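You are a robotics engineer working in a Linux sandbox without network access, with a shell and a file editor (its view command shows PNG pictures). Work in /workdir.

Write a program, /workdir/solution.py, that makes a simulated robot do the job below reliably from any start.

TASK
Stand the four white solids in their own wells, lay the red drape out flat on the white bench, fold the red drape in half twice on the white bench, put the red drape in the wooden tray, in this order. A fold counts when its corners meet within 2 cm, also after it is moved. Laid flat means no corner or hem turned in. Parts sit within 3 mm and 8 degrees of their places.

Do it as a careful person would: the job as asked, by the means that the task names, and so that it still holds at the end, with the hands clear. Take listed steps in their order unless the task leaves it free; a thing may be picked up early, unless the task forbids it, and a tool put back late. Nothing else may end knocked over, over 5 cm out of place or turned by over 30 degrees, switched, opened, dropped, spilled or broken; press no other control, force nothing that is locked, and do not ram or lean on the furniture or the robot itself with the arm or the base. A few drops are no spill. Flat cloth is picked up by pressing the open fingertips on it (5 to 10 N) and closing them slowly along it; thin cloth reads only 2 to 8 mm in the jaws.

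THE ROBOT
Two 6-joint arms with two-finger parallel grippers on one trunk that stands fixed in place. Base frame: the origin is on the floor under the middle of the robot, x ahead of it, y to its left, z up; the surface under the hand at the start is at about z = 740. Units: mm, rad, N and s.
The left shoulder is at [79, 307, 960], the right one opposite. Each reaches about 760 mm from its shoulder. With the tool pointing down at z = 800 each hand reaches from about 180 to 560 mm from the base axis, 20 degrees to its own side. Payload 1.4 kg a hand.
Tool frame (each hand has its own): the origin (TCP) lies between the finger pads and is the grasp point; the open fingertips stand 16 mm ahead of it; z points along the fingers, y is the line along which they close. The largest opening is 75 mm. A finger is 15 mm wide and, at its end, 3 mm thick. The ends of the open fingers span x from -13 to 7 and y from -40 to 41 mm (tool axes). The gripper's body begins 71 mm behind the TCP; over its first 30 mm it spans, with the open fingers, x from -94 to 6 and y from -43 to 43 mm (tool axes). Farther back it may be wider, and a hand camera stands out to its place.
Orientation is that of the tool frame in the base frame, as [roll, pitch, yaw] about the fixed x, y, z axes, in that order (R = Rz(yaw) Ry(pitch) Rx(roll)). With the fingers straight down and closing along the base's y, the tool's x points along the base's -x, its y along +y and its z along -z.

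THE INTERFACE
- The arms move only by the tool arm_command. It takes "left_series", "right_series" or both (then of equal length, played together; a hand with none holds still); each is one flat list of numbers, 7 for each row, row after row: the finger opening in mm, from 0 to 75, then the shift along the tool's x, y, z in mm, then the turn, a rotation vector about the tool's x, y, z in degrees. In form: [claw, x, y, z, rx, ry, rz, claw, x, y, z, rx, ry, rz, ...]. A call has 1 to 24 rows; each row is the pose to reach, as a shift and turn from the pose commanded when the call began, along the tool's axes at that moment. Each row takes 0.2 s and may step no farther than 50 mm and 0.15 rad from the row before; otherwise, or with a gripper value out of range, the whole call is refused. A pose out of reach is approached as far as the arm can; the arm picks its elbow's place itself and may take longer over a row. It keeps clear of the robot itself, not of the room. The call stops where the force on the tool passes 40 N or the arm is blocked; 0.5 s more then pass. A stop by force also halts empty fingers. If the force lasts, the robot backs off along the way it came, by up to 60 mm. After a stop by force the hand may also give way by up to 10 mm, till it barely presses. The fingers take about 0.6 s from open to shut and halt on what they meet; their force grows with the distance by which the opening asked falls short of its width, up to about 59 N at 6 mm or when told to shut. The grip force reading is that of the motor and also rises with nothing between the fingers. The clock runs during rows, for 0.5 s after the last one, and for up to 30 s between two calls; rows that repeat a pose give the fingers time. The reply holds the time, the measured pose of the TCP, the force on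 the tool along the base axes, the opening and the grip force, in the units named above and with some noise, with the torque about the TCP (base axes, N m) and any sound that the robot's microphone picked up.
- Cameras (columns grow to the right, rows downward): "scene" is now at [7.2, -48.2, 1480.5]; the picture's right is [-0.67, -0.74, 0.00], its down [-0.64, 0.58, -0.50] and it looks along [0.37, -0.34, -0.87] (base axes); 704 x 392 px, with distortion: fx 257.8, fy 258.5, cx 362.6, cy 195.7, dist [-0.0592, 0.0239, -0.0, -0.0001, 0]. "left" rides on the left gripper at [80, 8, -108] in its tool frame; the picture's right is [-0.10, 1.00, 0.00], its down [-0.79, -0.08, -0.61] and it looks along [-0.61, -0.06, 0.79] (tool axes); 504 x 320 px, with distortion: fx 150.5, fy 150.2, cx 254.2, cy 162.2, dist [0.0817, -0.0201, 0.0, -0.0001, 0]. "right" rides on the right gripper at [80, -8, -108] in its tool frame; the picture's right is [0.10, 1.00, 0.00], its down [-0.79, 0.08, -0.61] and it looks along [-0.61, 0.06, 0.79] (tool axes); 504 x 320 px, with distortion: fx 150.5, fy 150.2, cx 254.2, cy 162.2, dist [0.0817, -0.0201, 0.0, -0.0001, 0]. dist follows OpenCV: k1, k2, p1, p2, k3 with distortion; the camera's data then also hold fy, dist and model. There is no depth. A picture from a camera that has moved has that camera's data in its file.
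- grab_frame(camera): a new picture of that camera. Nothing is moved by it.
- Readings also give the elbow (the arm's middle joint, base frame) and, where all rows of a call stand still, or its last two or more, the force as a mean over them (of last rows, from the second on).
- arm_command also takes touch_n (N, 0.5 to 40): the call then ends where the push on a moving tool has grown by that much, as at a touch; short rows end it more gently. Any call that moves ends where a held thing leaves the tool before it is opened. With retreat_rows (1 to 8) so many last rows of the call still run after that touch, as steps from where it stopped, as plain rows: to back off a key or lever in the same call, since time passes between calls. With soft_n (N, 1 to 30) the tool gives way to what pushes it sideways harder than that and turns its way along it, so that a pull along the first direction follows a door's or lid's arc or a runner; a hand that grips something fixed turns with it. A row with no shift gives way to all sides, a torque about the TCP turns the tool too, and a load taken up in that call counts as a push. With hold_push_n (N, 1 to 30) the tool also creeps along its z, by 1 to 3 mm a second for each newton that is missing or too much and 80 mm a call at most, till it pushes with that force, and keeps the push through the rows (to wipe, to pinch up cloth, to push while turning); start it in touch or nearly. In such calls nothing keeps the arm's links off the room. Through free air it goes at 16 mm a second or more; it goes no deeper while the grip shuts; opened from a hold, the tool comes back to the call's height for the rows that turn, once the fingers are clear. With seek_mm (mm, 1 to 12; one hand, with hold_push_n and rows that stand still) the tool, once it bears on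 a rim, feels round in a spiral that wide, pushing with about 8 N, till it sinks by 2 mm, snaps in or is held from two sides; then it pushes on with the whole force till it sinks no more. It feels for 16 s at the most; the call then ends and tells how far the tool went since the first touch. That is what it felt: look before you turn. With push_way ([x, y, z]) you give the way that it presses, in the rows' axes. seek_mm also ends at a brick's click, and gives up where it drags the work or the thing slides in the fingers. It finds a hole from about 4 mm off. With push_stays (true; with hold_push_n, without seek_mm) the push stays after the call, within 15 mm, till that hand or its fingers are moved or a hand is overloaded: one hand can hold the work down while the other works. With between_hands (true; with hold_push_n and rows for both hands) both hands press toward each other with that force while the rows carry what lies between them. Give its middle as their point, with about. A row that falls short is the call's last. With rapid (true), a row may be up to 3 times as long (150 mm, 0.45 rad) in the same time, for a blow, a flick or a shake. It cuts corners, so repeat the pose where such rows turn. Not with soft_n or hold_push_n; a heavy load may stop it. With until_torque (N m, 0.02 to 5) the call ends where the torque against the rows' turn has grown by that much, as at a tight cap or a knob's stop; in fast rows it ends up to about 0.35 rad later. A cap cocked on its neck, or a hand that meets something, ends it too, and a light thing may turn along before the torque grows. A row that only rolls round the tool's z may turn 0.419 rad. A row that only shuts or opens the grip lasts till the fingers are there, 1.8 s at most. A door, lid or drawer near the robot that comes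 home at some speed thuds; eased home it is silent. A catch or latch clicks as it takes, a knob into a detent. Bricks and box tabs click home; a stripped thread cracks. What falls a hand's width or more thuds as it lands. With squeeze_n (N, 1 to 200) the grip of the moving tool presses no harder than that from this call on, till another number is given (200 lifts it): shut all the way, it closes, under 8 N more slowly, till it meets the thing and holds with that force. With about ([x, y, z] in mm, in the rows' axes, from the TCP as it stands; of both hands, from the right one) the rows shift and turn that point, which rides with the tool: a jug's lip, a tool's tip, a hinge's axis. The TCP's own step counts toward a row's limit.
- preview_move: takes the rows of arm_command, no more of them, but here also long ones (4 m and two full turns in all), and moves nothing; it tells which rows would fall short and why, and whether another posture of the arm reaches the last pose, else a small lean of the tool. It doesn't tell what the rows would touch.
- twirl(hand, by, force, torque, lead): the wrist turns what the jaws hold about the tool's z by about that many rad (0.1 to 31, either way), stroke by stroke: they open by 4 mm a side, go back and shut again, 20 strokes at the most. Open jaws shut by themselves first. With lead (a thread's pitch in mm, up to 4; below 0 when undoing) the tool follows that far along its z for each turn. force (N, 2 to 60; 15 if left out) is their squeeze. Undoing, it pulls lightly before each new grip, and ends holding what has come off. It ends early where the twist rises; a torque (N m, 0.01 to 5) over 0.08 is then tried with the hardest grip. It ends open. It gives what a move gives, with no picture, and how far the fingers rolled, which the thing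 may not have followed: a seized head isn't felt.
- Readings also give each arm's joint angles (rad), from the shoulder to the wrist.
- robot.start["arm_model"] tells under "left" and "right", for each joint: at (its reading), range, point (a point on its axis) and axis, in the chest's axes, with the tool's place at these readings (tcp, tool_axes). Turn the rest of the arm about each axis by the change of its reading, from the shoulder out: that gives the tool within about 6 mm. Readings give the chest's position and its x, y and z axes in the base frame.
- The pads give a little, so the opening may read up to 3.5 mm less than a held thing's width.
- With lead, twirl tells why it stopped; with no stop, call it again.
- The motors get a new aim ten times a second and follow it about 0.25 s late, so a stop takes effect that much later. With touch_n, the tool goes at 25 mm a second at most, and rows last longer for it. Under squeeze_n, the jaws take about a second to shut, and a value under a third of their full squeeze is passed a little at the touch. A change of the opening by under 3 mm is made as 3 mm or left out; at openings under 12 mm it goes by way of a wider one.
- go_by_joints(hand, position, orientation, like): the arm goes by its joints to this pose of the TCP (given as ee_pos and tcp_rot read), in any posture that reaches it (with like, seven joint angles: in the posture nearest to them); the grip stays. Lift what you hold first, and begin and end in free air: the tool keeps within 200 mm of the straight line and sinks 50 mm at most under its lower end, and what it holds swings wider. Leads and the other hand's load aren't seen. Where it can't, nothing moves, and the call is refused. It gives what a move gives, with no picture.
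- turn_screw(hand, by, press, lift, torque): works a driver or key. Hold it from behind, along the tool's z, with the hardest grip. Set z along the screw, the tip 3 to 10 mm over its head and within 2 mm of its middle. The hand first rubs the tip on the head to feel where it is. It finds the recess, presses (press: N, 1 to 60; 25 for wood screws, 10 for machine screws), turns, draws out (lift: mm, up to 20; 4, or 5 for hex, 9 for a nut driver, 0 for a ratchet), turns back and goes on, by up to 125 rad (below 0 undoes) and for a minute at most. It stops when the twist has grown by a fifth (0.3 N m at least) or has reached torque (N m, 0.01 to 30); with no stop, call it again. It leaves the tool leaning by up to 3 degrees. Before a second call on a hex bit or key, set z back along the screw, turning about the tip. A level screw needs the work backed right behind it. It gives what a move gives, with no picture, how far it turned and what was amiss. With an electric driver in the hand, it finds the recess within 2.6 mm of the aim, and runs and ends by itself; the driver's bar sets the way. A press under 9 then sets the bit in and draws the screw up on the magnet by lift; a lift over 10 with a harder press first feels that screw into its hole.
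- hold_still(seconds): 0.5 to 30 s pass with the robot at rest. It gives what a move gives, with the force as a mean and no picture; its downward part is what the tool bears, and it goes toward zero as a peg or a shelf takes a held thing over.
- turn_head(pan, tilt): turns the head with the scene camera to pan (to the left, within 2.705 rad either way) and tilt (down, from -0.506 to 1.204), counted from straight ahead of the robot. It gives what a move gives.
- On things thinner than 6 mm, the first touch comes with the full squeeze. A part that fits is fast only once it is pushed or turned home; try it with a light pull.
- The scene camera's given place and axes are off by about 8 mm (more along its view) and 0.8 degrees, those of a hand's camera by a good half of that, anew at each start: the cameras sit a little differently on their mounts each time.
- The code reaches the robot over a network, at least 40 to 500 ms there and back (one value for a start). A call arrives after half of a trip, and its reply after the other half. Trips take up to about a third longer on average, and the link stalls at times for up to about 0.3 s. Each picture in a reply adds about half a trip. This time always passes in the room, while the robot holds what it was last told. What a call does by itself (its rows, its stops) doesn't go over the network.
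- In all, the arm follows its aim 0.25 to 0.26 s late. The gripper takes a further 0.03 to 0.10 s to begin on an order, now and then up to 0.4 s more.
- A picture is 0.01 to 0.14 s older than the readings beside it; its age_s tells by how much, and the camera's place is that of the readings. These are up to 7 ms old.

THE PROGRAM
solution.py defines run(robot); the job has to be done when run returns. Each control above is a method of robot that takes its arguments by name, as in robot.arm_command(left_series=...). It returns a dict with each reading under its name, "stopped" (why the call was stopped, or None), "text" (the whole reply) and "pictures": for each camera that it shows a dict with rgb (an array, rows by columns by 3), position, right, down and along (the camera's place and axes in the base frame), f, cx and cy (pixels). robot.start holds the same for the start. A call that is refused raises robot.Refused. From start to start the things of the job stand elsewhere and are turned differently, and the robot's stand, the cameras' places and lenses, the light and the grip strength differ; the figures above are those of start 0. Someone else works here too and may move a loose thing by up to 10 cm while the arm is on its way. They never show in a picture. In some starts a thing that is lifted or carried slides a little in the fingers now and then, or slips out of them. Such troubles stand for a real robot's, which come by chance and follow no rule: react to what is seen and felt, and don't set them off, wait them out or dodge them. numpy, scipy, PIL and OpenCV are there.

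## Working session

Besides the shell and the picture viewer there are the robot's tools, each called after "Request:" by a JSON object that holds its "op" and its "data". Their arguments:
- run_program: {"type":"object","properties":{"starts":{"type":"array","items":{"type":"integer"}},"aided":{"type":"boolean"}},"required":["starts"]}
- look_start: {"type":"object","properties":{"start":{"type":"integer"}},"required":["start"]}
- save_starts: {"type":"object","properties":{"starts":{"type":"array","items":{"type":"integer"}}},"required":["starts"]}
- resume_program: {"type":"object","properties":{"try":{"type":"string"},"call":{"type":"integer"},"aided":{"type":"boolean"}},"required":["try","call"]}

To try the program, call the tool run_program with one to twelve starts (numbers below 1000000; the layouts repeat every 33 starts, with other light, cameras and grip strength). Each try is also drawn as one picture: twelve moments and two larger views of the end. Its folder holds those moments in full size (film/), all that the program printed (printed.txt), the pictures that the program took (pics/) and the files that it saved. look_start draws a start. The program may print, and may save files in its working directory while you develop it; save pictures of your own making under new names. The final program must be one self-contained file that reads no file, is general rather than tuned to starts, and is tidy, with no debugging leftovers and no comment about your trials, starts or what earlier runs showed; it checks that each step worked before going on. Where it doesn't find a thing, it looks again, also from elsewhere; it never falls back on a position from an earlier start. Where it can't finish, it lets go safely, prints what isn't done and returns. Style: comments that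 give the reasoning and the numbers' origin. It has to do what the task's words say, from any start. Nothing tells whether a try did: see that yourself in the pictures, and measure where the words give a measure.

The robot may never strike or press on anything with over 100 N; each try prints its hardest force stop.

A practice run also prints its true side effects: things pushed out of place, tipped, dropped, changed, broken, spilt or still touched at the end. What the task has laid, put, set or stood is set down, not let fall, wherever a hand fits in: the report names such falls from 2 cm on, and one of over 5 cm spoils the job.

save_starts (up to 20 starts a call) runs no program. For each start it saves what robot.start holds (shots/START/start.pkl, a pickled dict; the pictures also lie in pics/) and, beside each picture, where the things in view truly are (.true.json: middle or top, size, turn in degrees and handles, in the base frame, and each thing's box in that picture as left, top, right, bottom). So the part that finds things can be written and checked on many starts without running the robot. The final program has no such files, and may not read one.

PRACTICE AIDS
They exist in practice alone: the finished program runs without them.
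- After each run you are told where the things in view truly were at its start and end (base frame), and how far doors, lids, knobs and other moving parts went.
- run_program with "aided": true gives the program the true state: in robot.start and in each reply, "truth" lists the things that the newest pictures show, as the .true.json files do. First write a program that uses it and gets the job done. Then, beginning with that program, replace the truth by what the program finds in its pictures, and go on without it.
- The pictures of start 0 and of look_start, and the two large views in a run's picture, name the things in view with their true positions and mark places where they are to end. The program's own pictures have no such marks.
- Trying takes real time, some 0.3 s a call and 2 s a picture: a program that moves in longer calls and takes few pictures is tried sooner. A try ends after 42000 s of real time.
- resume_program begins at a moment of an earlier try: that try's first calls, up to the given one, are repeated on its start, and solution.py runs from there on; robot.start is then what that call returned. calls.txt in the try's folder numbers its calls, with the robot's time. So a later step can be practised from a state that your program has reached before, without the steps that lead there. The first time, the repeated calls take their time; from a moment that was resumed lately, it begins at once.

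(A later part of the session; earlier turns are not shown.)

```bash
cd /workdir && cat src/50_cell.py src/x_dev.py src/x_run.py tools/lib.py tools/b.sh
```

```text
# ------------------------------------------------------------------- survey

LEANS = sorted(np.radians(np.arange(-55, 56, 5)), key=abs)
EASY = 0.25  # the least ease at which a grip is tried


def find_bench(views, middle, yaws):
    """The bench's top, searched for round a guess of its middle."""
    cells = np.mgrid[-90:91:5, -210:211:5, 0:1].reshape(3, -1).T
    best = -np.inf, None
    for yaw in yaws:
        bench, shifts = BENCH.at(at_height(middle, BENCH.p[2]), rz(yaw)), cells @ rz(yaw).T
        scores = solid_score(bench, views, shifts=shifts, blur=1.2)
        if scores.max() > best[0]:
            best = scores.max(), bench.at(bench.p + shifts[scores.argmax()])
    return fit_solid(best[1], views, spread=(15, 15, 0, 0, 0, 0.05), reaches=(2, 2))


def find_furnishing(view):
    """The holder, the tray and the board in a scene view; None for what it doesn't show."""
    wood, bare = (from_above(view, m, HOLDER.p[2]) for m in (view.wood, view.white & (view.grey > 0.45)))
    holder, holder_seen = find_square(HOLDER, wood - bare, bare - 2 * wood)
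    wood[holder.gap(MAP + holder.p * UP) < 30] = 0
    tray, tray_seen = find_square(TRAY, wood - bare / 2, -wood)
    blue = from_above(view, view.blue, BOARD.p[2])
    board, board_seen = find_square(BOARD, blue, -blue)
    # The robot may hide most of the tray, and the solids half of the board.
    return (holder if holder_seen > 0.5 else None, tray if tray_seen > 0.04 else None,
            board if board_seen > 0.15 else None)


def find_heap(view):
    """A box round the drape, as an obstacle; None if the view doesn't show it."""
    red = np.uint8(from_above(view, view.red, BENCH_Z + 15) > 0.5)
    count, labels, stats, _ = cv2.connectedComponentsWithStats(cv2.morphologyEx(red, cv2.MORPH_OPEN, disc(3)))
    if count < 2:
        return None
    cells = MAP[labels == 1 + stats[1:, cv2.CC_STAT_AREA].argmax()]
    middle, (across, length), angle = cv2.minAreaRect(cells[:, :2].copy())
    # Its skirts are low, so the box is a little smaller than its outline.
    box = Prism("drape", 4, 0.85 * across, 65.0, top=65.0, length=0.85 * length)
    return box.at(at_height(middle, box.rest_z), rz(np.radians(angle)))


def room_round(thing, others):
    """The least gap between a thing's rim, at the bench, and the others."""
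    points = thing.place(rim(thing.corners[:thing.sides], 48)[0])
    return min(other.gap(points * [1, 1, 0] + other.p * UP).min() for other in others)


def spread_out(arm, poses, count):
    """So many of the poses, as unlike in their joint angles as can be, in a short order."""
    joints = np.array([arm.joints(*pose) for pose in poses]).reshape(-1, 6)
    weighted = joints * [1.5, 1, 1, 1, 1, 0.7]
    chosen = [0][:len(poses)]
    while len(chosen) < min(count, len(poses)):
        chosen.append(norm(weighted[:, None] - weighted[chosen]).min(1).argmax())
    return [poses[i] for i in sorted(chosen, key=lambda i: joints[i, 5], reverse=arm.aim[5] > 0)]


class Cell(Rig):
    """The robot with its cameras, and what it knows of the bench."""

    def __init__(self, robot):
        super().__init__(robot)
        self.cameras = {arm: Camera(arm.hand, robot.start, arm) for arm in self.arms}
        self.cameras[None] = Camera("scene", robot.start)
        self.holder = self.tray = self.board = self.bench = self.heap = None
        self.solids, self.seated, self.vacated = {}, set(), []
        self.homes = {}  # where the things stood that have been shifted out of the way
        self.first_glance = None
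        self.chance = np.random.default_rng(0)

    def look(self, arm=None):
        """A view from an arm's hand, or from the head."""
        camera = self.cameras[arm]
        return View(camera, self.robot.grab_frame(camera=camera.name)["pictures"][camera.name])

    def wall_gap(self, centres, radii):
        """Clearance of balls from the bench's back edge, where the wall is."""
        return (self.bench.across / 2 - (centres - self.bench.p) @ self.bench.R[:, 0] - radii).min()

    def edge_gap(self, points):
        """How far points lie inside the bench's outline."""
        return (self.bench.depths - (points - self.bench.p) @ self.bench.R @ self.bench.faces.T).min(-1)

    def nearest_arm(self, p):
        return min(self.arms, key=lambda arm: norm(p - arm.shoulder))

    def obstacles(self, but=None):
        things = [self.holder, self.tray, self.board, self.heap, *self.solids.values()]
        return [thing for thing in things if thing and (not but or thing.name != but.name)]

    def ease(self, arm, p, R, balls, obstacles):
        """The least margin of a pose and of the way up from it: 0 for none, near 1 for ample."""
        if R[2, 2] > -0.4 or norm(p - arm.shoulder) > 780:
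            return -9.0
        margin = arm.leeway(p, R) / 0.2
        if margin > 0:
            centres, radii = p + balls[:, :3] @ R.T, balls[:, 3]
            # The farther back on the hand, the less exactly its place is known.
            ample = 6 + 0.08 * norm(balls[:, :3])
            margin = min(1.0, margin, arm.leeway(p + LIFT * UP, R) / 0.2, self.wall_gap(centres, radii) / 40,
                         ((centres[:, 2] - BENCH_Z - radii) / ample).min())
            for thing in obstacles:
                gap = ((thing.gap(centres) - radii) / ample).min()
                margin = min(margin, 0.8 + gap / 5 if thing is self.heap else gap)  # the drape may be brushed
        # Of equals, take an upright hand with its wrist little rolled.
        return margin - 0.3 * (1 + R[2, 2]) - 0.02 * abs(arm.joints(p, R)[5])

    def viewpoints(self, arm, target, nearest, count):
        """Poses in free air that show target above the fingertips, from as near as the arm gets."""
        azimuth, poses = heading(target - arm.shoulder), []
        for distance in np.linspace(nearest, 480, 1500):
            lean, slant, roll, aside, more = self.chance.uniform(
                [-0.15, -0.45, -1.5, -0.2, 0], [0.75, 0.45, 1.5, 0.2, 70])
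            R = rz(azimuth) @ ry(-lean) @ rx(slant) @ tool_turn(roll)
            p = target - R @ ((distance + more) * unit([-0.29, aside, 1]) + self.cameras[arm].mount[0])
            centres, radii = p + OPEN_HAND[:, :3] @ R.T, OPEN_HAND[:, 3]
            if ((centres[:, 2] - radii).min() > CLEAR_Z and self.wall_gap(centres, radii) > 90
                    and arm.leeway(p, R) > 0.1):
                poses.append((p, R))
                if len(poses) == 5 * count:
                    break
        return spread_out(arm, poses, count)

    def inspect(self, arm, target, nearest, count):
        """Views of target from several sides."""
        views = []
        self.park([other for other in self.arms if other is not arm])
        for pose in self.viewpoints(arm, target, nearest, count):
            self.travel(arm, *pose, claw=OPEN, rest=3)
            views.append(self.look(arm))
        return views

    def overview(self):
        """Scene views, with the head turned if need be, till holder, tray and board are found."""
        pan, tilt = self.robot.start["head pan, tilt"]
        views, things = [], [None] * 3
        for turn in (0.0, 0.45, -0.45):
            if turn:
                self.note(self.robot.turn_head(pan=pan + turn, tilt=tilt))
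            views.append(self.look())
            things = [old or new for old, new in zip(things, find_furnishing(views[-1]))]
            if all(things):
                self.holder, self.tray, self.board = things
                return views
        raise Failed("the holder, the tray and the parts board are not all to be seen")

    def survey(self):
        """Find the furnishing and calibrate the cameras and arms on it."""
        self.park(self.arms)
        views = self.overview()
        self.holder = with_wells_turned_right(self.holder, views)
        # The board and the tray stand toward the bench's two ends, along its front.
        back = heading(self.board.p - self.tray.p) - np.pi / 2
        self.bench = find_bench(views, (self.board.p + self.tray.p) / 2 + 190 * level(back),
                                back + np.radians(np.arange(-22, 22)))
        for arm in (self.right, self.left):
            targets = sorted([(self.holder.p, 230), (self.tray.p, 340)],
                             key=lambda target: norm(target[0] - arm.shoulder))
            for target, count in zip(targets, (5, 4)):
                views += self.inspect(arm, *target, count)
        calibrate(views, [self.holder, self.tray])
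        self.bench = find_bench(views, self.bench.p, self.bench.yaw + np.radians([-1, 0, 1]))
        self.first_glance = self.glance()

    def refind(self, thing, view, hiding=()):
        """Take the holder's or the tray's pose from a view, if that shows it."""
        seated = [self.solids[name] for name in self.seated]
        found = refind_wood(thing, view, seated + list(hiding))
        if found:
            self.note_moved(thing, found)
        return bool(found)

    def note_moved(self, thing, to):
        for name in self.seated if thing is self.holder else ():
            self.solids[name] = self.solids[name].within(thing.p, thing.R).carried_by(to.p, to.R)
        thing.p, thing.R = to.p, to.R

    def glance(self):
        """A view from the head with the arms out of the way; notes what has been moved."""
        self.park(self.arms)
        view = self.look()
        self.heap = find_heap(view)
        for thing in (self.holder, self.tray):
            found = refind_wood(thing, view, [self.solids[name] for name in self.seated])
            if found and norm(found.p - thing.p) > 12:
                self.note_moved(thing, found)
        return view

    def handles(self, thing):
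        """Where the holder or the tray can be gripped, in its own axes: fingertip place, yaw, width."""
        sides = np.arange(4) * np.pi / 2
        if thing is self.tray:
            walls = [(rz(side) @ [along, 137, -2], side, 5.0) for side in sides for along in range(-105, 106, 35)]
        else:
            # The wall between an empty well and the outside, or a seated solid that can't turn in its well.
            walls = [(centre + rz(side) @ [0, 29, -8], side, 16.0)
                     for name, (centre, _) in WELLS.items() if name not in self.seated
                     for side in sides if centre @ rz(side)[:, 1] > 0]
            walls += [(WELLS[shape.name][0] + (0.72 * shape.height - 24) * UP, yaw, shape.across)
                      for shape in (CUBE, HEXAGON) if shape.name in self.seated
                      for yaw in np.arange(shape.sides // 2) * 2 * np.pi / shape.sides]
        return [(point, yaw + flip, width) for point, yaw, width in walls for flip in (0, np.pi)]

    def shift(self, thing, goal):
        """Slide the holder or the tray along the bench to goal."""
        def pose(body, point, yaw, width, lean):
            R = tool_turn(body.yaw + yaw, lean)
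            return body.place(point) - TIP * R[2, 2] * UP, R

        def ease(arm, handle, lean):
            balls = hand_balls(handle[2] + 28)
            balls = balls[balls[:, 2] < 0]  # the fingertips go into the thing
            obstacles = [other for other in self.obstacles()
                         if other is thing or other.gap(thing.place(handle[0])) > 0]
            lever = norm(np.cross(thing.R @ handle[0], unit(goal.p - thing.p)))
            return min(self.ease(arm, *pose(thing, *handle, lean), balls, obstacles),
                       self.ease(arm, *pose(goal, *handle, lean), balls, fixed)) - lever / 400

        fixed = [other for other in self.obstacles(but=thing)
                 if thing is self.tray or other.name not in self.seated]
        self.homes.setdefault(thing.name, thing.at(thing.p))
        for _ in range(4):
            options = itertools.product(self.arms, self.handles(thing), LEANS)
            best, arm, handle, lean = max(((ease(*option), *option) for option in options), key=first)
            print("shift", thing.name, goal.p - thing.p, "%.2f" % best, arm.hand, handle, round(np.degrees(lean)), "call", SPY[0].calls)  # dev
            if best < -0.1:
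                break
            self.park([other for other in self.arms if other is not arm])
            self.travel(arm, *pose(thing.raised(LIFT), *handle, lean), claw=handle[2] + 28, rest=3)
            before = thing.p
            if not self.refind(thing, self.look(arm)):
                self.glance()
            if norm(thing.p - before) > 20:
                continue
            self.travel(arm, *pose(thing.raised(LIFT), *handle, lean), rest=0)
            self.move(arm, *pose(thing.raised(25), *handle, lean), step=15)
            self.settle([arm])
            self.move(arm, *pose(thing, *handle, lean), step=6, rest=1)
            self.stay([arm], 4, claw=0.0)
            print("   width", arm.width)  # dev
            if abs(arm.width - handle[2]) < 2 + 0.4 * handle[2]:
                held = thing.within(*arm.pose)
                self.move(arm, *pose(goal.raised(2), *handle, lean), step=8)
                self.settle([arm], within=6)
                self.note_moved(thing, goal.at(at_height(held.carried_by(*arm.pose).p, thing.p[2])))
            self.let_go([arm], handle[2] + 20)
            self.refind(thing, self.look(arm))
            if norm(thing.p - goal.p) < 15:
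                return
        raise Failed(f"the {thing.name} could not be shifted")
import os, pickle, time, traceback
np.set_printoptions(precision=1, suppress=True, linewidth=170)
T0 = time.time()
_log = open("log.txt", "w")
_texts = open("texts.txt", "w")
def print(*a):
    _log.write(" ".join(map(str, a)).replace(".0,", ",").replace(".0]", "]") + "\n"); _log.flush()
TRUTH, SPY = {}, []
START = int(os.getcwd().split("start")[-1].split("_")[0]) if "start" in os.getcwd() else -1
def show(view, things, tag, points=(), scale=2):
    im = cv2.resize(np.clip(view.colour[..., ::-1] * 215, 0, 255).astype(np.uint8), None, fx=scale, fy=scale, interpolation=cv2.INTER_CUBIC)
    sets = [t.place(t.edges(view.p)[0]) for t in things if t] + [np.reshape(p, (-1, 3)) for p in points]
    for P, col in zip(sets, itertools.cycle([(0, 255, 0), (255, 0, 0), (0, 255, 255), (255, 0, 255), (255, 255, 0)])):
        for u in view.project(P):
            if abs(u).max() < 5000: cv2.circle(im, tuple(int(round(16 * ((x + .5) * scale - .5))) for x in u), 16 if len(P) > 8 else 40, col, -1, cv2.LINE_AA, 4)
    name = "dbg_%03d_%s" % (SPY[0].calls, tag); cv2.imwrite(name + ".jpg", im)
    v = copy.copy(view); v.evidence = {}; v.colour = v.colour.astype(np.float16); v.grey = None
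    pickle.dump(dict(view={k: x for k, x in v.__dict__.items() if k != "camera"}, things=[(t.name, t.p, t.R) for t in things if t], points=points, truth=dict(TRUTH)), open(name + ".pkl", "wb"))
def miss(solid):
    t = next((t for n, t in TRUTH.items() if n.endswith(solid.name) and "centre" in t), None)
    return t and "vs truth %s tilt %.0f/%d" % (solid.p - t["centre"], np.degrees(np.arccos(min(1, solid.R[2, 2]))), t["tilt"])
class Spy:
    """Counts calls and keeps the truth."""
    def __init__(self, robot):
        self._r = robot; self.start = robot.start; self.Refused = robot.Refused; self.calls = 0; self.truth = TRUTH; SPY.append(self); self._see(robot.start)
    def _see(self, r):
        self.truth.update({t["name"]: t for t in r.get("truth") or []})
    def __getattr__(self, name):
        f = getattr(self._r, name)
        def call(**kw):
            self.calls += 1; r = f(**kw); self._see(r)
            _texts.write("%d %s %r\n" % (self.calls, name, {k: v for k, v in r.items() if k in ("text", "stopped")})); _texts.flush()
            return r
        return call
def run(robot):
    try: main(Spy(robot))
    except Exception: print(traceback.format_exc())
    print("real %.0f" % (time.time() - T0))
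def main(robot):
    c = Cell(robot); c.survey(); T = robot.truth
    Seating(c).run()
    if "holder" in c.homes:
        home = c.homes["holder"]; d = home.p - c.holder.p
        if norm(d) > 35: c.shift(c.holder, home.at(home.p - 20 * unit(d)))
    c.glance(); h = T["wooden holder"]
    for sh in SOLIDS:
        t = T["white " + sh.name]; print("=> ", (np.array(t["centre"]) - h["centre"]) @ rz(np.radians(h["yaw"])), t["tilt"])
"""Loads the src modules for offline work."""
import glob,pickle,sys,json,time
sys.path.insert(0,'/workdir/tools')
from mont import mont
for _f in sorted(glob.glob('/workdir/src/[0-9]*.py')): exec(compile(open(_f).read(),_f,'exec'))
np.set_printoptions(precision=2,suppress=True,linewidth=170)
def bgr(v,scale=1):
    im=(np.clip(v.colour[...,::-1]*215,0,255)).astype(np.uint8)
    return cv2.resize(im,None,fx=scale,fy=scale,interpolation=cv2.INTER_CUBIC) if scale!=1 else im.copy()
def dots(im,uv,scale=1,col=(0,255,0),r=1):
    for u in np.asarray(uv).reshape(-1,2):
        if abs(u).max()<5000: cv2.circle(im,tuple(int(round(16*((x+.5)*scale-.5))) for x in u),int(16*r),col,-1,cv2.LINE_AA,4)
    return im
def load_survey(f):
    st,out=pickle.load(open(f,'rb'))
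    arms={h:Arm(h,st) for h in SIDE};cams={h:Camera(h,st,arms.get(h)) for h in ('scene','left','right')}
    V=[];T={t['name']:t for t in st['truth']}
    for o in out:
        if o['cam'] in arms: arms[o['cam']].drag=o['drag'];arms[o['cam']].width=75
        V.append(View(cams[o['cam']],o['pic']));T.update(o['truth'])
    return V,T,arms,cams

SHAPES={s.name:s for s in (CUBE,HEXAGON,CYLINDER,BALL,HOLDER,TRAY,BOARD)}
def show(*a,**k): pass
def miss(*a): return ''
def load_dbg(f):
    d=pickle.load(open(f,'rb')); v=View.__new__(View); v.__dict__.update(d['view']); v.colour=v.colour.astype(np.float32); v.grey=v.colour.mean(2)
    return v,[SHAPES[n].at(p,R) for n,p,R in d['things'] if n in SHAPES],d['points'],d['truth']
#!/bin/bash
# b.sh [extra files]: concatenates src/NN_*.py and the extras into solution.py
cd /workdir; python3 - "$@" <<'P'
import sys,glob
fs=sorted(glob.glob('src/[0-9]*.py'))+['src/'+a for a in sys.argv[1:]]
s='\n\n\n'.join(open(f).read().strip('\n') for f in fs)+'\n'
if len(sys.argv)==1: s=''.join(l for l in s.splitlines(True) if not l.rstrip().endswith('# dev'))
compile(s,'solution.py','exec');open('solution.py','w').write(s);print(len(s.splitlines()),'lines')
P
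date
```

```bash
cd /workdir && cat src/45_find_solids.py src/60_solids.py; cat old/x_cloth1.py
```

```text
# -------------------------------------------------------- finding the solids
# White on a white bench, the solids show only by their shading. A pose is
# therefore judged by how well its edges lie along edges in several views.

LEAN_ON_BOARD = np.radians(15)  # the tilt of a solid with one side of its foot on the board


def edge_evidence(view, blur):
    """Per pixel: an edge's doubled direction and clearness, a colour no solid has, free sight."""
    if blur not in view.evidence:
        image = cv2.GaussianBlur(np.log(view.colour + 0.3), (0, 0), blur)
        gx, gy = (cv2.Sobel(image, -1, i, 1 - i, scale=1 / 8) for i in (1, 0))
        xx, yy, xy = (gx * gx).mean(2), (gy * gy).mean(2), (gx * gy).mean(2)
        # Weak edges count as much as strong ones, unless they are grain or a strong one's flank.
        scale = 0.5 * (xx + yy + cv2.GaussianBlur(xx + yy, (0, 0), 2 * blur)) + 0.008 ** 2
        layers = (xx - yy) / scale, 2 * xy / scale, ~view.white, view.open
        view.evidence[blur] = np.float32(np.dstack(layers) * view.open[..., None])
    return view.evidence[blur]


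def seen_edges(solid, view, others, outline_only=False):
    points, along, out = solid.edges(view.p, outline_only) @ solid.R.T
    points += solid.p
    free = (points - view.p) @ view.R[:, 2] > 20
    for other in others:
        free &= ~other.hides(view.p, points)
    return points[free], *view.normals(points[free], along[free], out[free])


def solid_score(solid, views, others=(), shifts=np.zeros((1, 3)), blur=0.6):
    """How well the solid fits at each shift: about 0 by chance, 1 for clear edges all round."""
    total, count = 0.0, 8.0 * len(views)
    for view in views:
        points, _, normal = seen_edges(solid, view, others)
        if len(points):
            uv = view.pixel(np.float32((points - view.p) @ view.R) + np.float32(shifts @ view.R)[:, None])
            evidence = edge_evidence(view, blur)
            on, within = sample(evidence, uv), sample(evidence, uv - np.float32(2.5 * normal))
            nx, ny = normal.T
            total = total + on[..., 0] @ (nx * nx - ny * ny) + on[..., 1] @ (2 * nx * ny)
            total = total - 1.5 * within[..., 2].sum(1)
            count = count + on[..., 3].sum(1)
    return total / count * np.ones(len(shifts))


def any_edges(solid, view, others, reach):
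    """A solid's edge points, their normals in a view, the way to the nearest edges, and weights."""
    points, uv, normal = seen_edges(solid, view, others)
    if len(points):
        distance, strength = view.seek_edges(uv, normal, None, reach)
        yield points, normal, distance, sample(view.open, uv) * strength / (strength + 0.03)


def wood_edges(thing, view, others, reach):
    """Like any_edges, but for the holder or the tray."""
    for match in wood_matches(view, thing, reach):
        points, free = thing.place(match.points), np.ones(len(match.points), bool)
        for other in others:
            free &= ~other.hides(view.p, points)
        yield points, match.normal, -match.misses(), 1.0 * free


def fit_solid(solid, views, others=(), spread=(15, 15, 4, 0, 0, 0.3), reaches=(4, 3, 3, 2, 2, 2),
              axes=np.eye(3), edges=any_edges):
    """The solid drawn onto the nearest edges; spread says how freely it may shift and turn in axes."""
    start, freedom, x = solid, np.kron(np.eye(2), axes) * spread, np.zeros(6)
    for reach in reaches:
        hessian, gradient = np.eye(6), -x
        for view in views:
            for points, normal, distance, weight in edges(solid, view, others, reach):
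                weight = weight / (1 + (3 * distance / reach) ** 2)
                pull = (view.project(points + np.eye(3)[:, None]) - view.project(points)) * normal
                rows = np.hstack([pull.sum(2).T, np.cross(points - solid.p, pull.sum(2).T)]) @ freedom
                hessian += rows.T @ (weight[:, None] * rows)
                gradient = gradient + rows.T @ (weight * distance)
        x = x + np.linalg.solve(hessian, gradient)
        shift, turn = np.split(freedom @ x, 2)
        solid = start.at(start.p + shift, turn_matrix(turn) @ start.R)
    return solid


def refind_wood(thing, view, others):
    """The holder or the tray as a view shows it, also if it was moved; None if it isn't seen."""
    def fitted(p, yaw):
        fit = fit_solid(thing.at(at_height(p, thing.rest_z), rz(yaw)), [view], others,
                        (15, 15, 1, 0.004, 0.004, 0.2), (7, 5, 4, 3, 2, 2), edges=wood_edges)
        _, _, distance, weight = next(wood_edges(fit, view, others, 2))
        uv = seen_edges(fit, view, others, outline_only=True)[1]
        visible = sample(view.open & ~view.red, uv).sum() if len(uv) else 0
        return weight @ (abs(distance) < 1.2) / (visible + 10), fit

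    share, fit = fitted(thing.p, thing.yaw)
    if share < 0.55:
        wood, bare = (from_above(view, mask, thing.rest_z) for mask in (view.wood, view.white))
        wood[norm((MAP - thing.p)[..., :2]) > thing.across * 0.7 + 120] = 0
        found = find_square(thing, wood - bare / 4, -wood)[0]
        again = fitted(found.p, thing.yaw + wrap(found.yaw - thing.yaw, np.pi / 2))
        if again[0] > share + 0.05:
            share, fit = again
    print("   refind", thing.name, "%.2f" % share, miss(fit))  # dev
    return fit if share > 0.33 else None


def resting_turns(shape):
    """The ways that a shape can rest on something level, with the height of its middle."""
    yaws = [0.0] if shape.round else np.radians(np.arange(0, 360 / shape.sides, 15))
    turns = [(rz(yaw), shape.height / 2) for yaw in yaws]
    if shape.height > shape.across:
        turns += [(rz(yaw) @ rx(np.pi / 2), shape.across / 2) for yaw in np.radians(np.arange(0, 180, 15))]
    return turns


def rough_poses(shape, views, centre, radius, floors, others, count=8):
    """The best few resting poses on a 5 mm grid round centre, at those heights above the bench."""
    cells = np.mgrid[-40:41:5, -40:41:5, 0:1].reshape(3, -1).T
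    n = np.ceil((radius - 40) / 85)
    tiles = [t for t in np.mgrid[-n:n + 1, -n:n + 1, 0:1].reshape(3, -1).T * 85 if norm(t) < radius + 30]
    found = []
    for (R, height), tile, floor in itertools.product(resting_turns(shape), tiles, floors):
        # Half the board's thickness is near enough for both the bench and the board.
        solid = shape.at(at_height(centre + tile, BENCH_Z + floor + BOARD.height / 2 + height), R)
        scores = solid_score(solid, views, shifts=cells, blur=1.2)
        for other in others:
            scores -= other.gap(solid.p + cells) < 15
        found += [(scores[i], solid.at(solid.p + cells[i])) for i in np.argsort(-scores)[:3]]
    best = []
    for _, solid in sorted(found, key=lambda pair: -pair[0]):
        if all(norm(solid.p - b.p) > 12 or abs(solid.R[:, 2] @ b.R[:, 2]) < 0.7 for b in best):
            best.append(solid)
            if len(best) == count:
                break
    return best


def fitted_poses(solid, views, others=()):
    """Scored fits that begin at a rough pose, level or leaning any way over the board's edge."""
    fit = fit_solid(solid, views, others)
    fits = [(solid_score(fit, views, others)[0], fit)]
    if solid.R[2, 2] > 0.9 and solid.name != BALL.name:
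        for way in np.radians(np.arange(0, 360, 60)):
            R = turn_matrix(LEAN_ON_BOARD * level(way)) @ solid.R
            leaning = solid.at(solid.p + 0.35 * solid.height * (UP - R[:, 2]), R)
            fit = fit_solid(leaning, views, others, (15, 15, 3, 0.2, 0.2, 0.3))
            if abs(np.arccos(fit.R[2, 2]) - LEAN_ON_BOARD) < np.radians(7):
                fits.append((solid_score(fit, views, others)[0] - 0.02, fit))
    return fits


def find_solids(shapes, views, centre, radius, floors, others):
    """The best set of poses, one for each shape and none inside another, with their scores."""
    options = []
    for shape in shapes:
        rough = rough_poses(shape, views, centre, radius, floors, others)
        options.append([max(fitted_poses(r, views, others), key=lambda pair: pair[0]) for r in rough])

    def merit(choice):
        clashes = sum(norm(a[1].p - b[1].p) < 40 for a, b in itertools.combinations(choice, 2))
        return sum(score for score, _ in choice) - clashes

    return max(itertools.product(*options), key=merit)
# --------------------------------------------------------- seating the solids

SOLIDS = [CUBE, HEXAGON, CYLINDER, BALL]  # the round ones last: they leave the fingers most choice
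PAD = np.array([-2.0, 0.0, 5.0])  # the point between the pads that is put on a solid's axis
WELL_DEPTH = 16.0
BALL_SINKS = 24.0 - np.sqrt(24.0 ** 2 - 17.0 ** 2)  # it rests on its well's rim
DIP = np.radians(12)  # a tilt that lets a corner of the foot some 5 mm into the well


def grip_pose(solid, lean):
    """The tool's pose with the pads on a ball's middle or on the upper half of a prism."""
    R = solid.R @ tool_turn(0, lean)
    rise = 0.0 if solid.name == BALL.name else 0.22 * solid.height
    return solid.place(rise * UP) - R @ PAD, R


def seated_pose(shape, holder):
    sinks = BALL_SINKS if shape.name == BALL.name else WELL_DEPTH
    return shape.at(holder.place(WELLS[shape.name][0] + (shape.height / 2 - sinks) * UP), holder.R)


def holds(arm, solid):
    return arm.claw == 0 and -5 < arm.width - solid.across < 1.5


class Seating:
    """The first step: each solid into its well."""

    def __init__(self, cell):
        self.cell = cell

    def run(self):
        cell = self.cell
        self.locate(SOLIDS, [cell.board.p], 190)
        # Beyond 670 mm a well takes a lean so flat that the hand's camera meets the bench.
        beyond = norm((cell.holder.p - cell.nearest_arm(cell.holder.p).shoulder)[:2]) + 54 - 670
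        if beyond > 0:
            self.fetch_holder(np.clip(beyond + 15, 25, 70))
        for _ in range(20):
            if len(cell.seated) == len(SOLIDS):
                self.check()
                if len(cell.seated) == len(SOLIDS):
                    return
            self.next_move()
        raise Failed("the solids would not all go into their wells")

    def others(self, *solids):
        """What may hide a part of these solids."""
        names = [solid.name for solid in solids]
        return [other for other in (self.cell.holder, *self.cell.solids.values()) if other.name not in names]

    def locate(self, shapes, places, radius):
        """Look for solids round one place after the other, then again from new sides."""
        cell, best = self.cell, [(-1.0, None)]
        for place in places * 2:
            views = cell.inspect(cell.nearest_arm(place), at_height(place, BENCH_Z + 35), 260, 5)
            floors = [0.0, HOLDER.height] if len(shapes) == 1 and cell.holder.gap(place) < radius else [0.0]
            if views:
                found = find_solids(shapes, views, place, radius, floors, self.others(*shapes))
                print("locate", place, [("%.2f" % s, miss(b)) for s, b in found])  # dev
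                best = max(best, found, key=lambda pairs: sum(map(first, pairs)))
            if min(map(first, best)) > 0.45:
                break
        if min(map(first, best)) < 0.25:
            raise Failed("a solid is nowhere to be seen")
        cell.solids.update({solid.name: solid for _, solid in best})

    def search(self, solid, last_seen):
        """Find a solid again: where the bench looks changed from the head, or where it last was."""
        cell = self.cell
        cell.seated.discard(solid.name)
        view = cell.glance()
        ratio = np.log((view.grey + 0.05) / (cell.first_glance.grey + 0.05))
        change = from_above(view, (abs(ratio - np.median(ratio)) > 0.08) & view.white, BENCH_Z + 15)
        change = cv2.GaussianBlur(change, (0, 0), 20 / MAP_STEP)
        change[cell.bench.gap(MAP + BENCH_Z * UP) > 30] = 0
        for known in [other.p for other in self.others(solid, HOLDER)] + cell.vacated:
            change[norm((MAP - known)[..., :2]) < 55] = 0
        places = [MAP[np.unravel_index(change.argmax(), change.shape)]] if change.max() > 0.15 else []
        print("search", solid.name, places, "%.2f" % change.max())  # dev
        self.locate([solid], [at_height(p, BENCH_Z + 20) for p in places + [last_seen]], 120)

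    def easiest(self, arm, solid, lean, spare):
        """Which of a solid's twins is the easiest to hold with that lean and spare opening."""
        cell, balls = self.cell, hand_balls(solid.across + spare)
        obstacles = cell.obstacles(but=solid)
        # Judged 3 mm higher: it does no harm if the fingertips touch down beside the solid.
        return max(((cell.ease(arm, *grip_pose(twin.raised(3), lean), balls, obstacles), twin)
                    for twin in solid.twins()), key=first)

    def plan(self, solid, goal):
        """The ease, arm, lean and twins of the easiest way to bring solid to goal in one grip."""
        plans = [(-np.inf,)]
        for arm in self.cell.arms:
            for lean in [0.0] if solid.name == BALL.name else LEANS:
                put, end = self.easiest(arm, goal, lean, 12)
                if put > max(plans, key=first)[0]:
                    take, start = self.easiest(arm, solid, lean, 22)
                    plans.append((min(take, put), arm, lean, start, end))
        return max(plans, key=first)

    def relay(self, solid, goal):
        """A plan that stands the solid on a free spot from where one grip gets it to goal."""
        cell, plans = self.cell, [(-np.inf,)]
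        spots = (MAP[::14, ::14] + (BENCH_Z + 5) * UP).reshape(-1, 3)
        room = np.min([thing.gap(spots) for thing in cell.obstacles()] + [cell.edge_gap(spots)], 0)
        spots = spots[(room > 60) & (spots[:, 0] > 240)]
        shoulders = [cell.nearest_arm(p).shoulder for p in (solid.p, goal.p)]
        strain = np.max([abs(norm(spots - shoulder) - 450) for shoulder in shoulders], 0)
        for spot in spots[np.argsort(strain)[:12]]:
            facing = heading(spot - shoulders[1]) + cell.chance.uniform(-0.4, 0.4)
            stand = solid.at(at_height(spot, BENCH_Z + solid.height / 2), rz(facing))
            ease, *way = self.plan(solid, stand)
            plans.append((min(ease, self.plan(stand, goal)[0]), *way))
            if plans[-1][0] > 2 * EASY:
                break
        return max(plans, key=first)

    def next_move(self):
        cell = self.cell
        waiting = [solid for solid in cell.solids.values() if solid.name not in cell.seated]
        for solid in waiting:
            goal = seated_pose(solid, cell.holder)
            for find, finish in ((self.plan, self.insert), (self.relay, self.set_down)):
                ease, *plan = find(solid, goal)
                print(solid.name, find.__name__, "%.2f" % ease, plan and (plan[0].hand, round(np.degrees(plan[1]))), "call", SPY[0].calls)  # dev
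                if ease > EASY:
                    return self.transfer(*plan, finish)
        self.fetch_holder(40)

    def fetch_holder(self, distance):
        """Pull the holder toward the nearer arm, by the way that leaves it the most room."""
        cell = self.cell
        toward = heading(cell.nearest_arm(cell.holder.p).shoulder - cell.holder.p)
        goals = [cell.holder.at(cell.holder.p + distance / np.cos(aside) * level(toward + aside))
                 for aside in (0, -0.3, 0.3, -0.6, 0.6)]
        loose = [thing for thing in cell.obstacles(but=HOLDER) if thing.name not in cell.seated]
        cell.shift(cell.holder, max(goals, key=lambda goal: min(15, room_round(goal, loose))))

    def transfer(self, arm, lean, start, end, finish):
        """Move one solid; after a mishap, put it back or find out where it has got to."""
        cell, held = self.cell, None
        cell.park([other for other in cell.arms if other is not arm])
        try:
            start, held = self.take(arm, start, lean)
            try:
                cell.move(arm, *grip_pose(start.raised(LIFT), lean), step=15, rest=0)
                finish(arm, held, end)
                cell.vacated.append(start.p)
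            except Failed as trouble:
                if not holds(arm, held):
                    raise
                print(f"Putting the {start.name} back: {trouble}.")
                self.set_down(arm, held, start)
                cell.glance()
        except Failed as trouble:
            print(f"Looking for the {start.name} again: {trouble}.")
            last_seen = arm.pose[0] if held else start.p
            cell.let_go([arm], OPEN)
            self.search(start, last_seen)

    def take(self, arm, solid, lean):
        """Look at a solid again on the way down and grip it; gives its pose, and that in the hand."""
        cell, others, views = self.cell, self.others(solid), []
        cell.travel(arm, *grip_pose(solid.raised(LIFT), lean), claw=solid.across + 22, rest=3)
        for height in (35, 10):
            views.append(cell.look(arm))
            solid = fit_solid(solid, views, others, (5, 5, 1.5, 0, 0, 0.04))
            print("   look", solid.name, "%.2f" % solid_score(solid, views[-1:], others)[0], miss(solid))  # dev
            if solid_score(solid, views, others)[0] < 0.25:
                raise Failed("it is not where it was seen")
            cell.move(arm, *grip_pose(solid.raised(height), lean), step=12, rest=3)
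        cell.settle([arm])
        cell.move(arm, *grip_pose(solid, lean), step=4, rest=1)
        cell.stay([arm], 4, claw=0.0)
        if not holds(arm, solid):
            raise Failed(f"the fingers read {arm.width:.0f} mm on it")
        held = solid.within(*arm.pose)
        # The pads have centred it and squared it up.
        return solid, held.at(held.p * [1, 0, 1], tool_turn(0, lean).T)

    def in_hand(self, arm, held):
        """A view from the hand, and the held solid's pose in the hand as that shows it.

        A solid slides downward, if at all. One view hardly tells a turn between
        the pads from a shift, so a turn is believed only if it fits clearly better.
        """
        if not holds(arm, held):
            raise Failed("it has slipped out")
        view = self.cell.look(arm)
        expected = held.carried_by(*view.tool)
        slides = -np.arange(0, 25.0)[:, None] * UP
        scores = solid_score(expected, [view], shifts=slides, blur=1.2) + 0.004 * slides[:, 2]
        slid = fit_solid(expected.at(expected.p + slides[scores.argmax()]), [view], (), (0.7, 0.7, 2, 0, 0, 0))
        fits = [(solid_score(slid, [view])[0] + 0.15, slid)]
        for angle in np.radians([-30, -15, 0, 15, 30]):
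            turned = held.at(held.p - PAD).carried_by(PAD, ry(angle)).carried_by(*view.tool)
            turned = fit_solid(turned, [view], (), (2, 0.3, 2, 0, 0.1, 0), (7, 5, 4, 3, 2, 2), view.tool[1])
            fits.append((solid_score(turned, [view])[0], turned))
        fit = max(fits, key=first)[1]
        print("   held", np.array([f[0] for f in fits]) * 10, fit.p - expected.p, miss(fit)); show(view, [fit, expected], "held")  # dev
        return view, fit.within(*view.tool)

    def set_down(self, arm, held, goal):
        cell = self.cell
        cell.travel(arm, *held.carrier(goal.raised(LIFT)), CLEAR_Z + 10, rest=3)
        _, held = self.in_hand(arm, held)
        cell.move(arm, *held.carrier(goal.raised(12)), step=15)
        cell.move(arm, *held.carrier(goal), step=3, push=-2 * UP)
        cell.solids[held.name] = goal.at(at_height(held.carried_by(*arm.pose).p, goal.p[2]))
        cell.let_go([arm], held.across + 14)

    def insert(self, arm, held, goal):
        """Bring the held solid over its well, look at both, put it in and check that it has sunk."""
        cell, seat, height = self.cell, goal.within(self.cell.holder.p, self.cell.holder.R), LIFT
        for _ in range(10):
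            if cell.ease(arm, *held.carrier(goal.raised(15)), hand_balls(held.across), self.others(held)) < 0:
                raise Failed("its well is out of reach now")
            pose = held.carrier(goal.raised(height))
            cell.play({arm: arm.swing(*pose, CLEAR_Z + 10) if height == LIFT else arm.line(*pose, 15)}, rest=3)
            view, held = self.in_hand(arm, held)
            if not cell.refind(cell.holder, view, [held.carried_by(*view.tool)]) and height == LIFT:
                raise Failed("the holder is not where it was")
            old, goal = goal, seat.carried_by(cell.holder.p, cell.holder.R)
            if norm(goal.p - old.p) > 15:
                height = LIFT
            elif height == LIFT:
                height = WELL_DEPTH + 25
            else:
                self.lower_into_well(arm, held, goal)
                off = held.carried_by(*arm.pose).p - goal.p
                print("   down", off, arm.force)  # dev
                if off[2] < 7 and norm(off[:2]) < 9:
                    cell.solids[held.name] = goal
                    cell.seated.add(held.name)
                    return cell.let_go([arm], held.across + 14)
                height = LIFT
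        raise Failed("it does not go into its well")

    def lower_into_well(self, arm, held, goal):
        """Dip a corner of the foot into the well, slide it to the well's corner and stand it up.

        The well's walls then guide the soft wrist, which can't be aimed to the 1 mm they leave.
        """
        cell = self.cell
        obstacles, balls = cell.obstacles(but=held), hand_balls(held.across)

        def tipped(way, beyond, height, tilt):
            """The tool's pose with the foot's corner at way so far beyond and above the well's."""
            R = turn_matrix(tilt * np.cross(UP, unit(goal.R @ way))) @ goal.R
            foot = way - held.height / 2 * UP
            corner = goal.place(foot + beyond * unit(way)) + (WELL_DEPTH + height) * UP
            return held.carrier(goal.at(corner - R @ foot, R))

        if held.name == BALL.name:
            cell.move(arm, *held.carrier(goal.raised(12)), step=6)
            cell.settle([arm])
        else:
            way = max(held.corners[:held.sides] * [1, 1, 0],
                      key=lambda way: cell.ease(arm, *tipped(way, 0, -5, DIP), balls, obstacles)
                      + cell.chance.uniform(0, 0.1))
            cell.move(arm, *tipped(way, -9, 9, DIP), step=12)
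            cell.settle([arm])
            for *stage, side_push in ((-8, -5, DIP, 0), (5, -9, DIP, 1), (3, -WELL_DEPTH, 0, 1)):
                cell.play({arm: arm.line(*tipped(way, *stage), step=8, rows=5)}, rest=0,
                          push=side_push * unit(goal.R @ way) - 1.5 * UP)
        cell.play({arm: arm.line(*held.carrier(goal), rows=4)}, push=-2 * UP)

    def check(self):
        """Look at the filled holder; a solid that doesn't sit in its well is taken up again."""
        cell = self.cell
        views = cell.inspect(cell.nearest_arm(cell.holder.p), cell.holder.p + 30 * UP, 230, 4)
        holder = fit_solid(cell.holder, views, self.others(HOLDER), (5, 5, 2, 0, 0, 0.05), edges=wood_edges)
        for solid in self.others(HOLDER):
            seat, others = seated_pose(solid, holder), self.others(solid)
            tilt = 0.0 if solid.name == BALL.name else 0.1
            fit = fit_solid(seat, views, others, (3, 3, 3, tilt, tilt, 0))
            print("check", solid.name, "%.2f" % solid_score(fit, views, others)[0], fit.p - seat.p, miss(fit))  # dev
            if (solid_score(fit, views, others)[0] < 0.25 or norm(fit.p - seat.p) > 6
                    or fit.R[2, 2] < np.cos(np.radians(6))):
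                print(f"The {solid.name} does not sit in its well.")
                cell.seated.discard(solid.name)
                cell.solids[solid.name] = fit
import time
def truth(r): return {t["name"]: t for t in r["truth"]}
def snap(rig, tag, cams=("scene",)):
    for c in cams: r = rig.robot.grab_frame(camera=c)
    d = truth(r).get("red drape")
    print(tag, "t", rig.reply["t"], "real %.0f" % (time.time() - T0), d and (d["own_corners"], d["lies_open"], d["top_z"]), [(a.pose[0].round().tolist(), a.width) for a in rig.arms])
    return d and np.array(d["own_corners"])
def best_turn(arm, p, yaws, leans=np.arange(0, 0.8, 0.1)):
    c = [(min(arm.leeway(p, tool_turn(y, l)), arm.leeway(p + 60 * UP, tool_turn(y, l)), 0.2) - 0.2 * abs(l), y, l) for y in yaws for l in leans]
    s, y, l = max(c); print("turn", s, y, l)
    return tool_turn(y, l)
def pinch(rig, arm, xy, R, claw=36):
    tip = at_height(xy, BENCH_Z + 1) - R[:, 2] * TIP
    rig.move(arm, at_height(tip, 900), R, claw=claw, rest=0)
    rig.move(arm, tip + 25 * UP, R, rest=0)
    rig.move(arm, tip - 1 * UP, R, step=5)
    print(" before", (arm.pose[0] - tip).round(1), arm.force)
    rig.stay([arm], 3, push=-4 * UP)
    print(" pressed", (arm.pose[0] - tip).round(1), np.degrees(arm.q - arm.aim).round(1), arm.force)
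    rig.robot.grab_frame(camera=arm.hand)
    rig.stay([arm], 12, push=-4 * UP, claw=0)
    print(" shut", (arm.pose[0] - tip).round(1), arm.width, arm.force)
    rig.robot.grab_frame(camera=arm.hand)
    rig.move(arm, tip + 40 * UP, step=10)
    rig.robot.grab_frame(camera=arm.hand)
def both(rig, pl, pr, Rl=None, Rr=None, step=30, **kw):
    a = rig.left.line(np.array(pl, float), Rl, step); b = rig.right.line(np.array(pr, float), Rr, step)
    print("  leeway %.2f %.2f" % (min(map(leeway, a)), min(map(leeway, b))))
    return rig.play({rig.left: a, rig.right: b}, **kw)
T0 = time.time()

_log = open("log.txt", "w")
def print(*a):
    _log.write(" ".join(map(str, a)).replace(".0,", ",").replace(".0]", "]") + "\n"); _log.flush()
def begin(robot):
    rig = Rig(robot)
    for a in rig.arms:
        a.claw = 0.0 if a.width < 15 else min(a.width, OPEN)
        rig.resync(a)
    return rig, rig.left, rig.right
```

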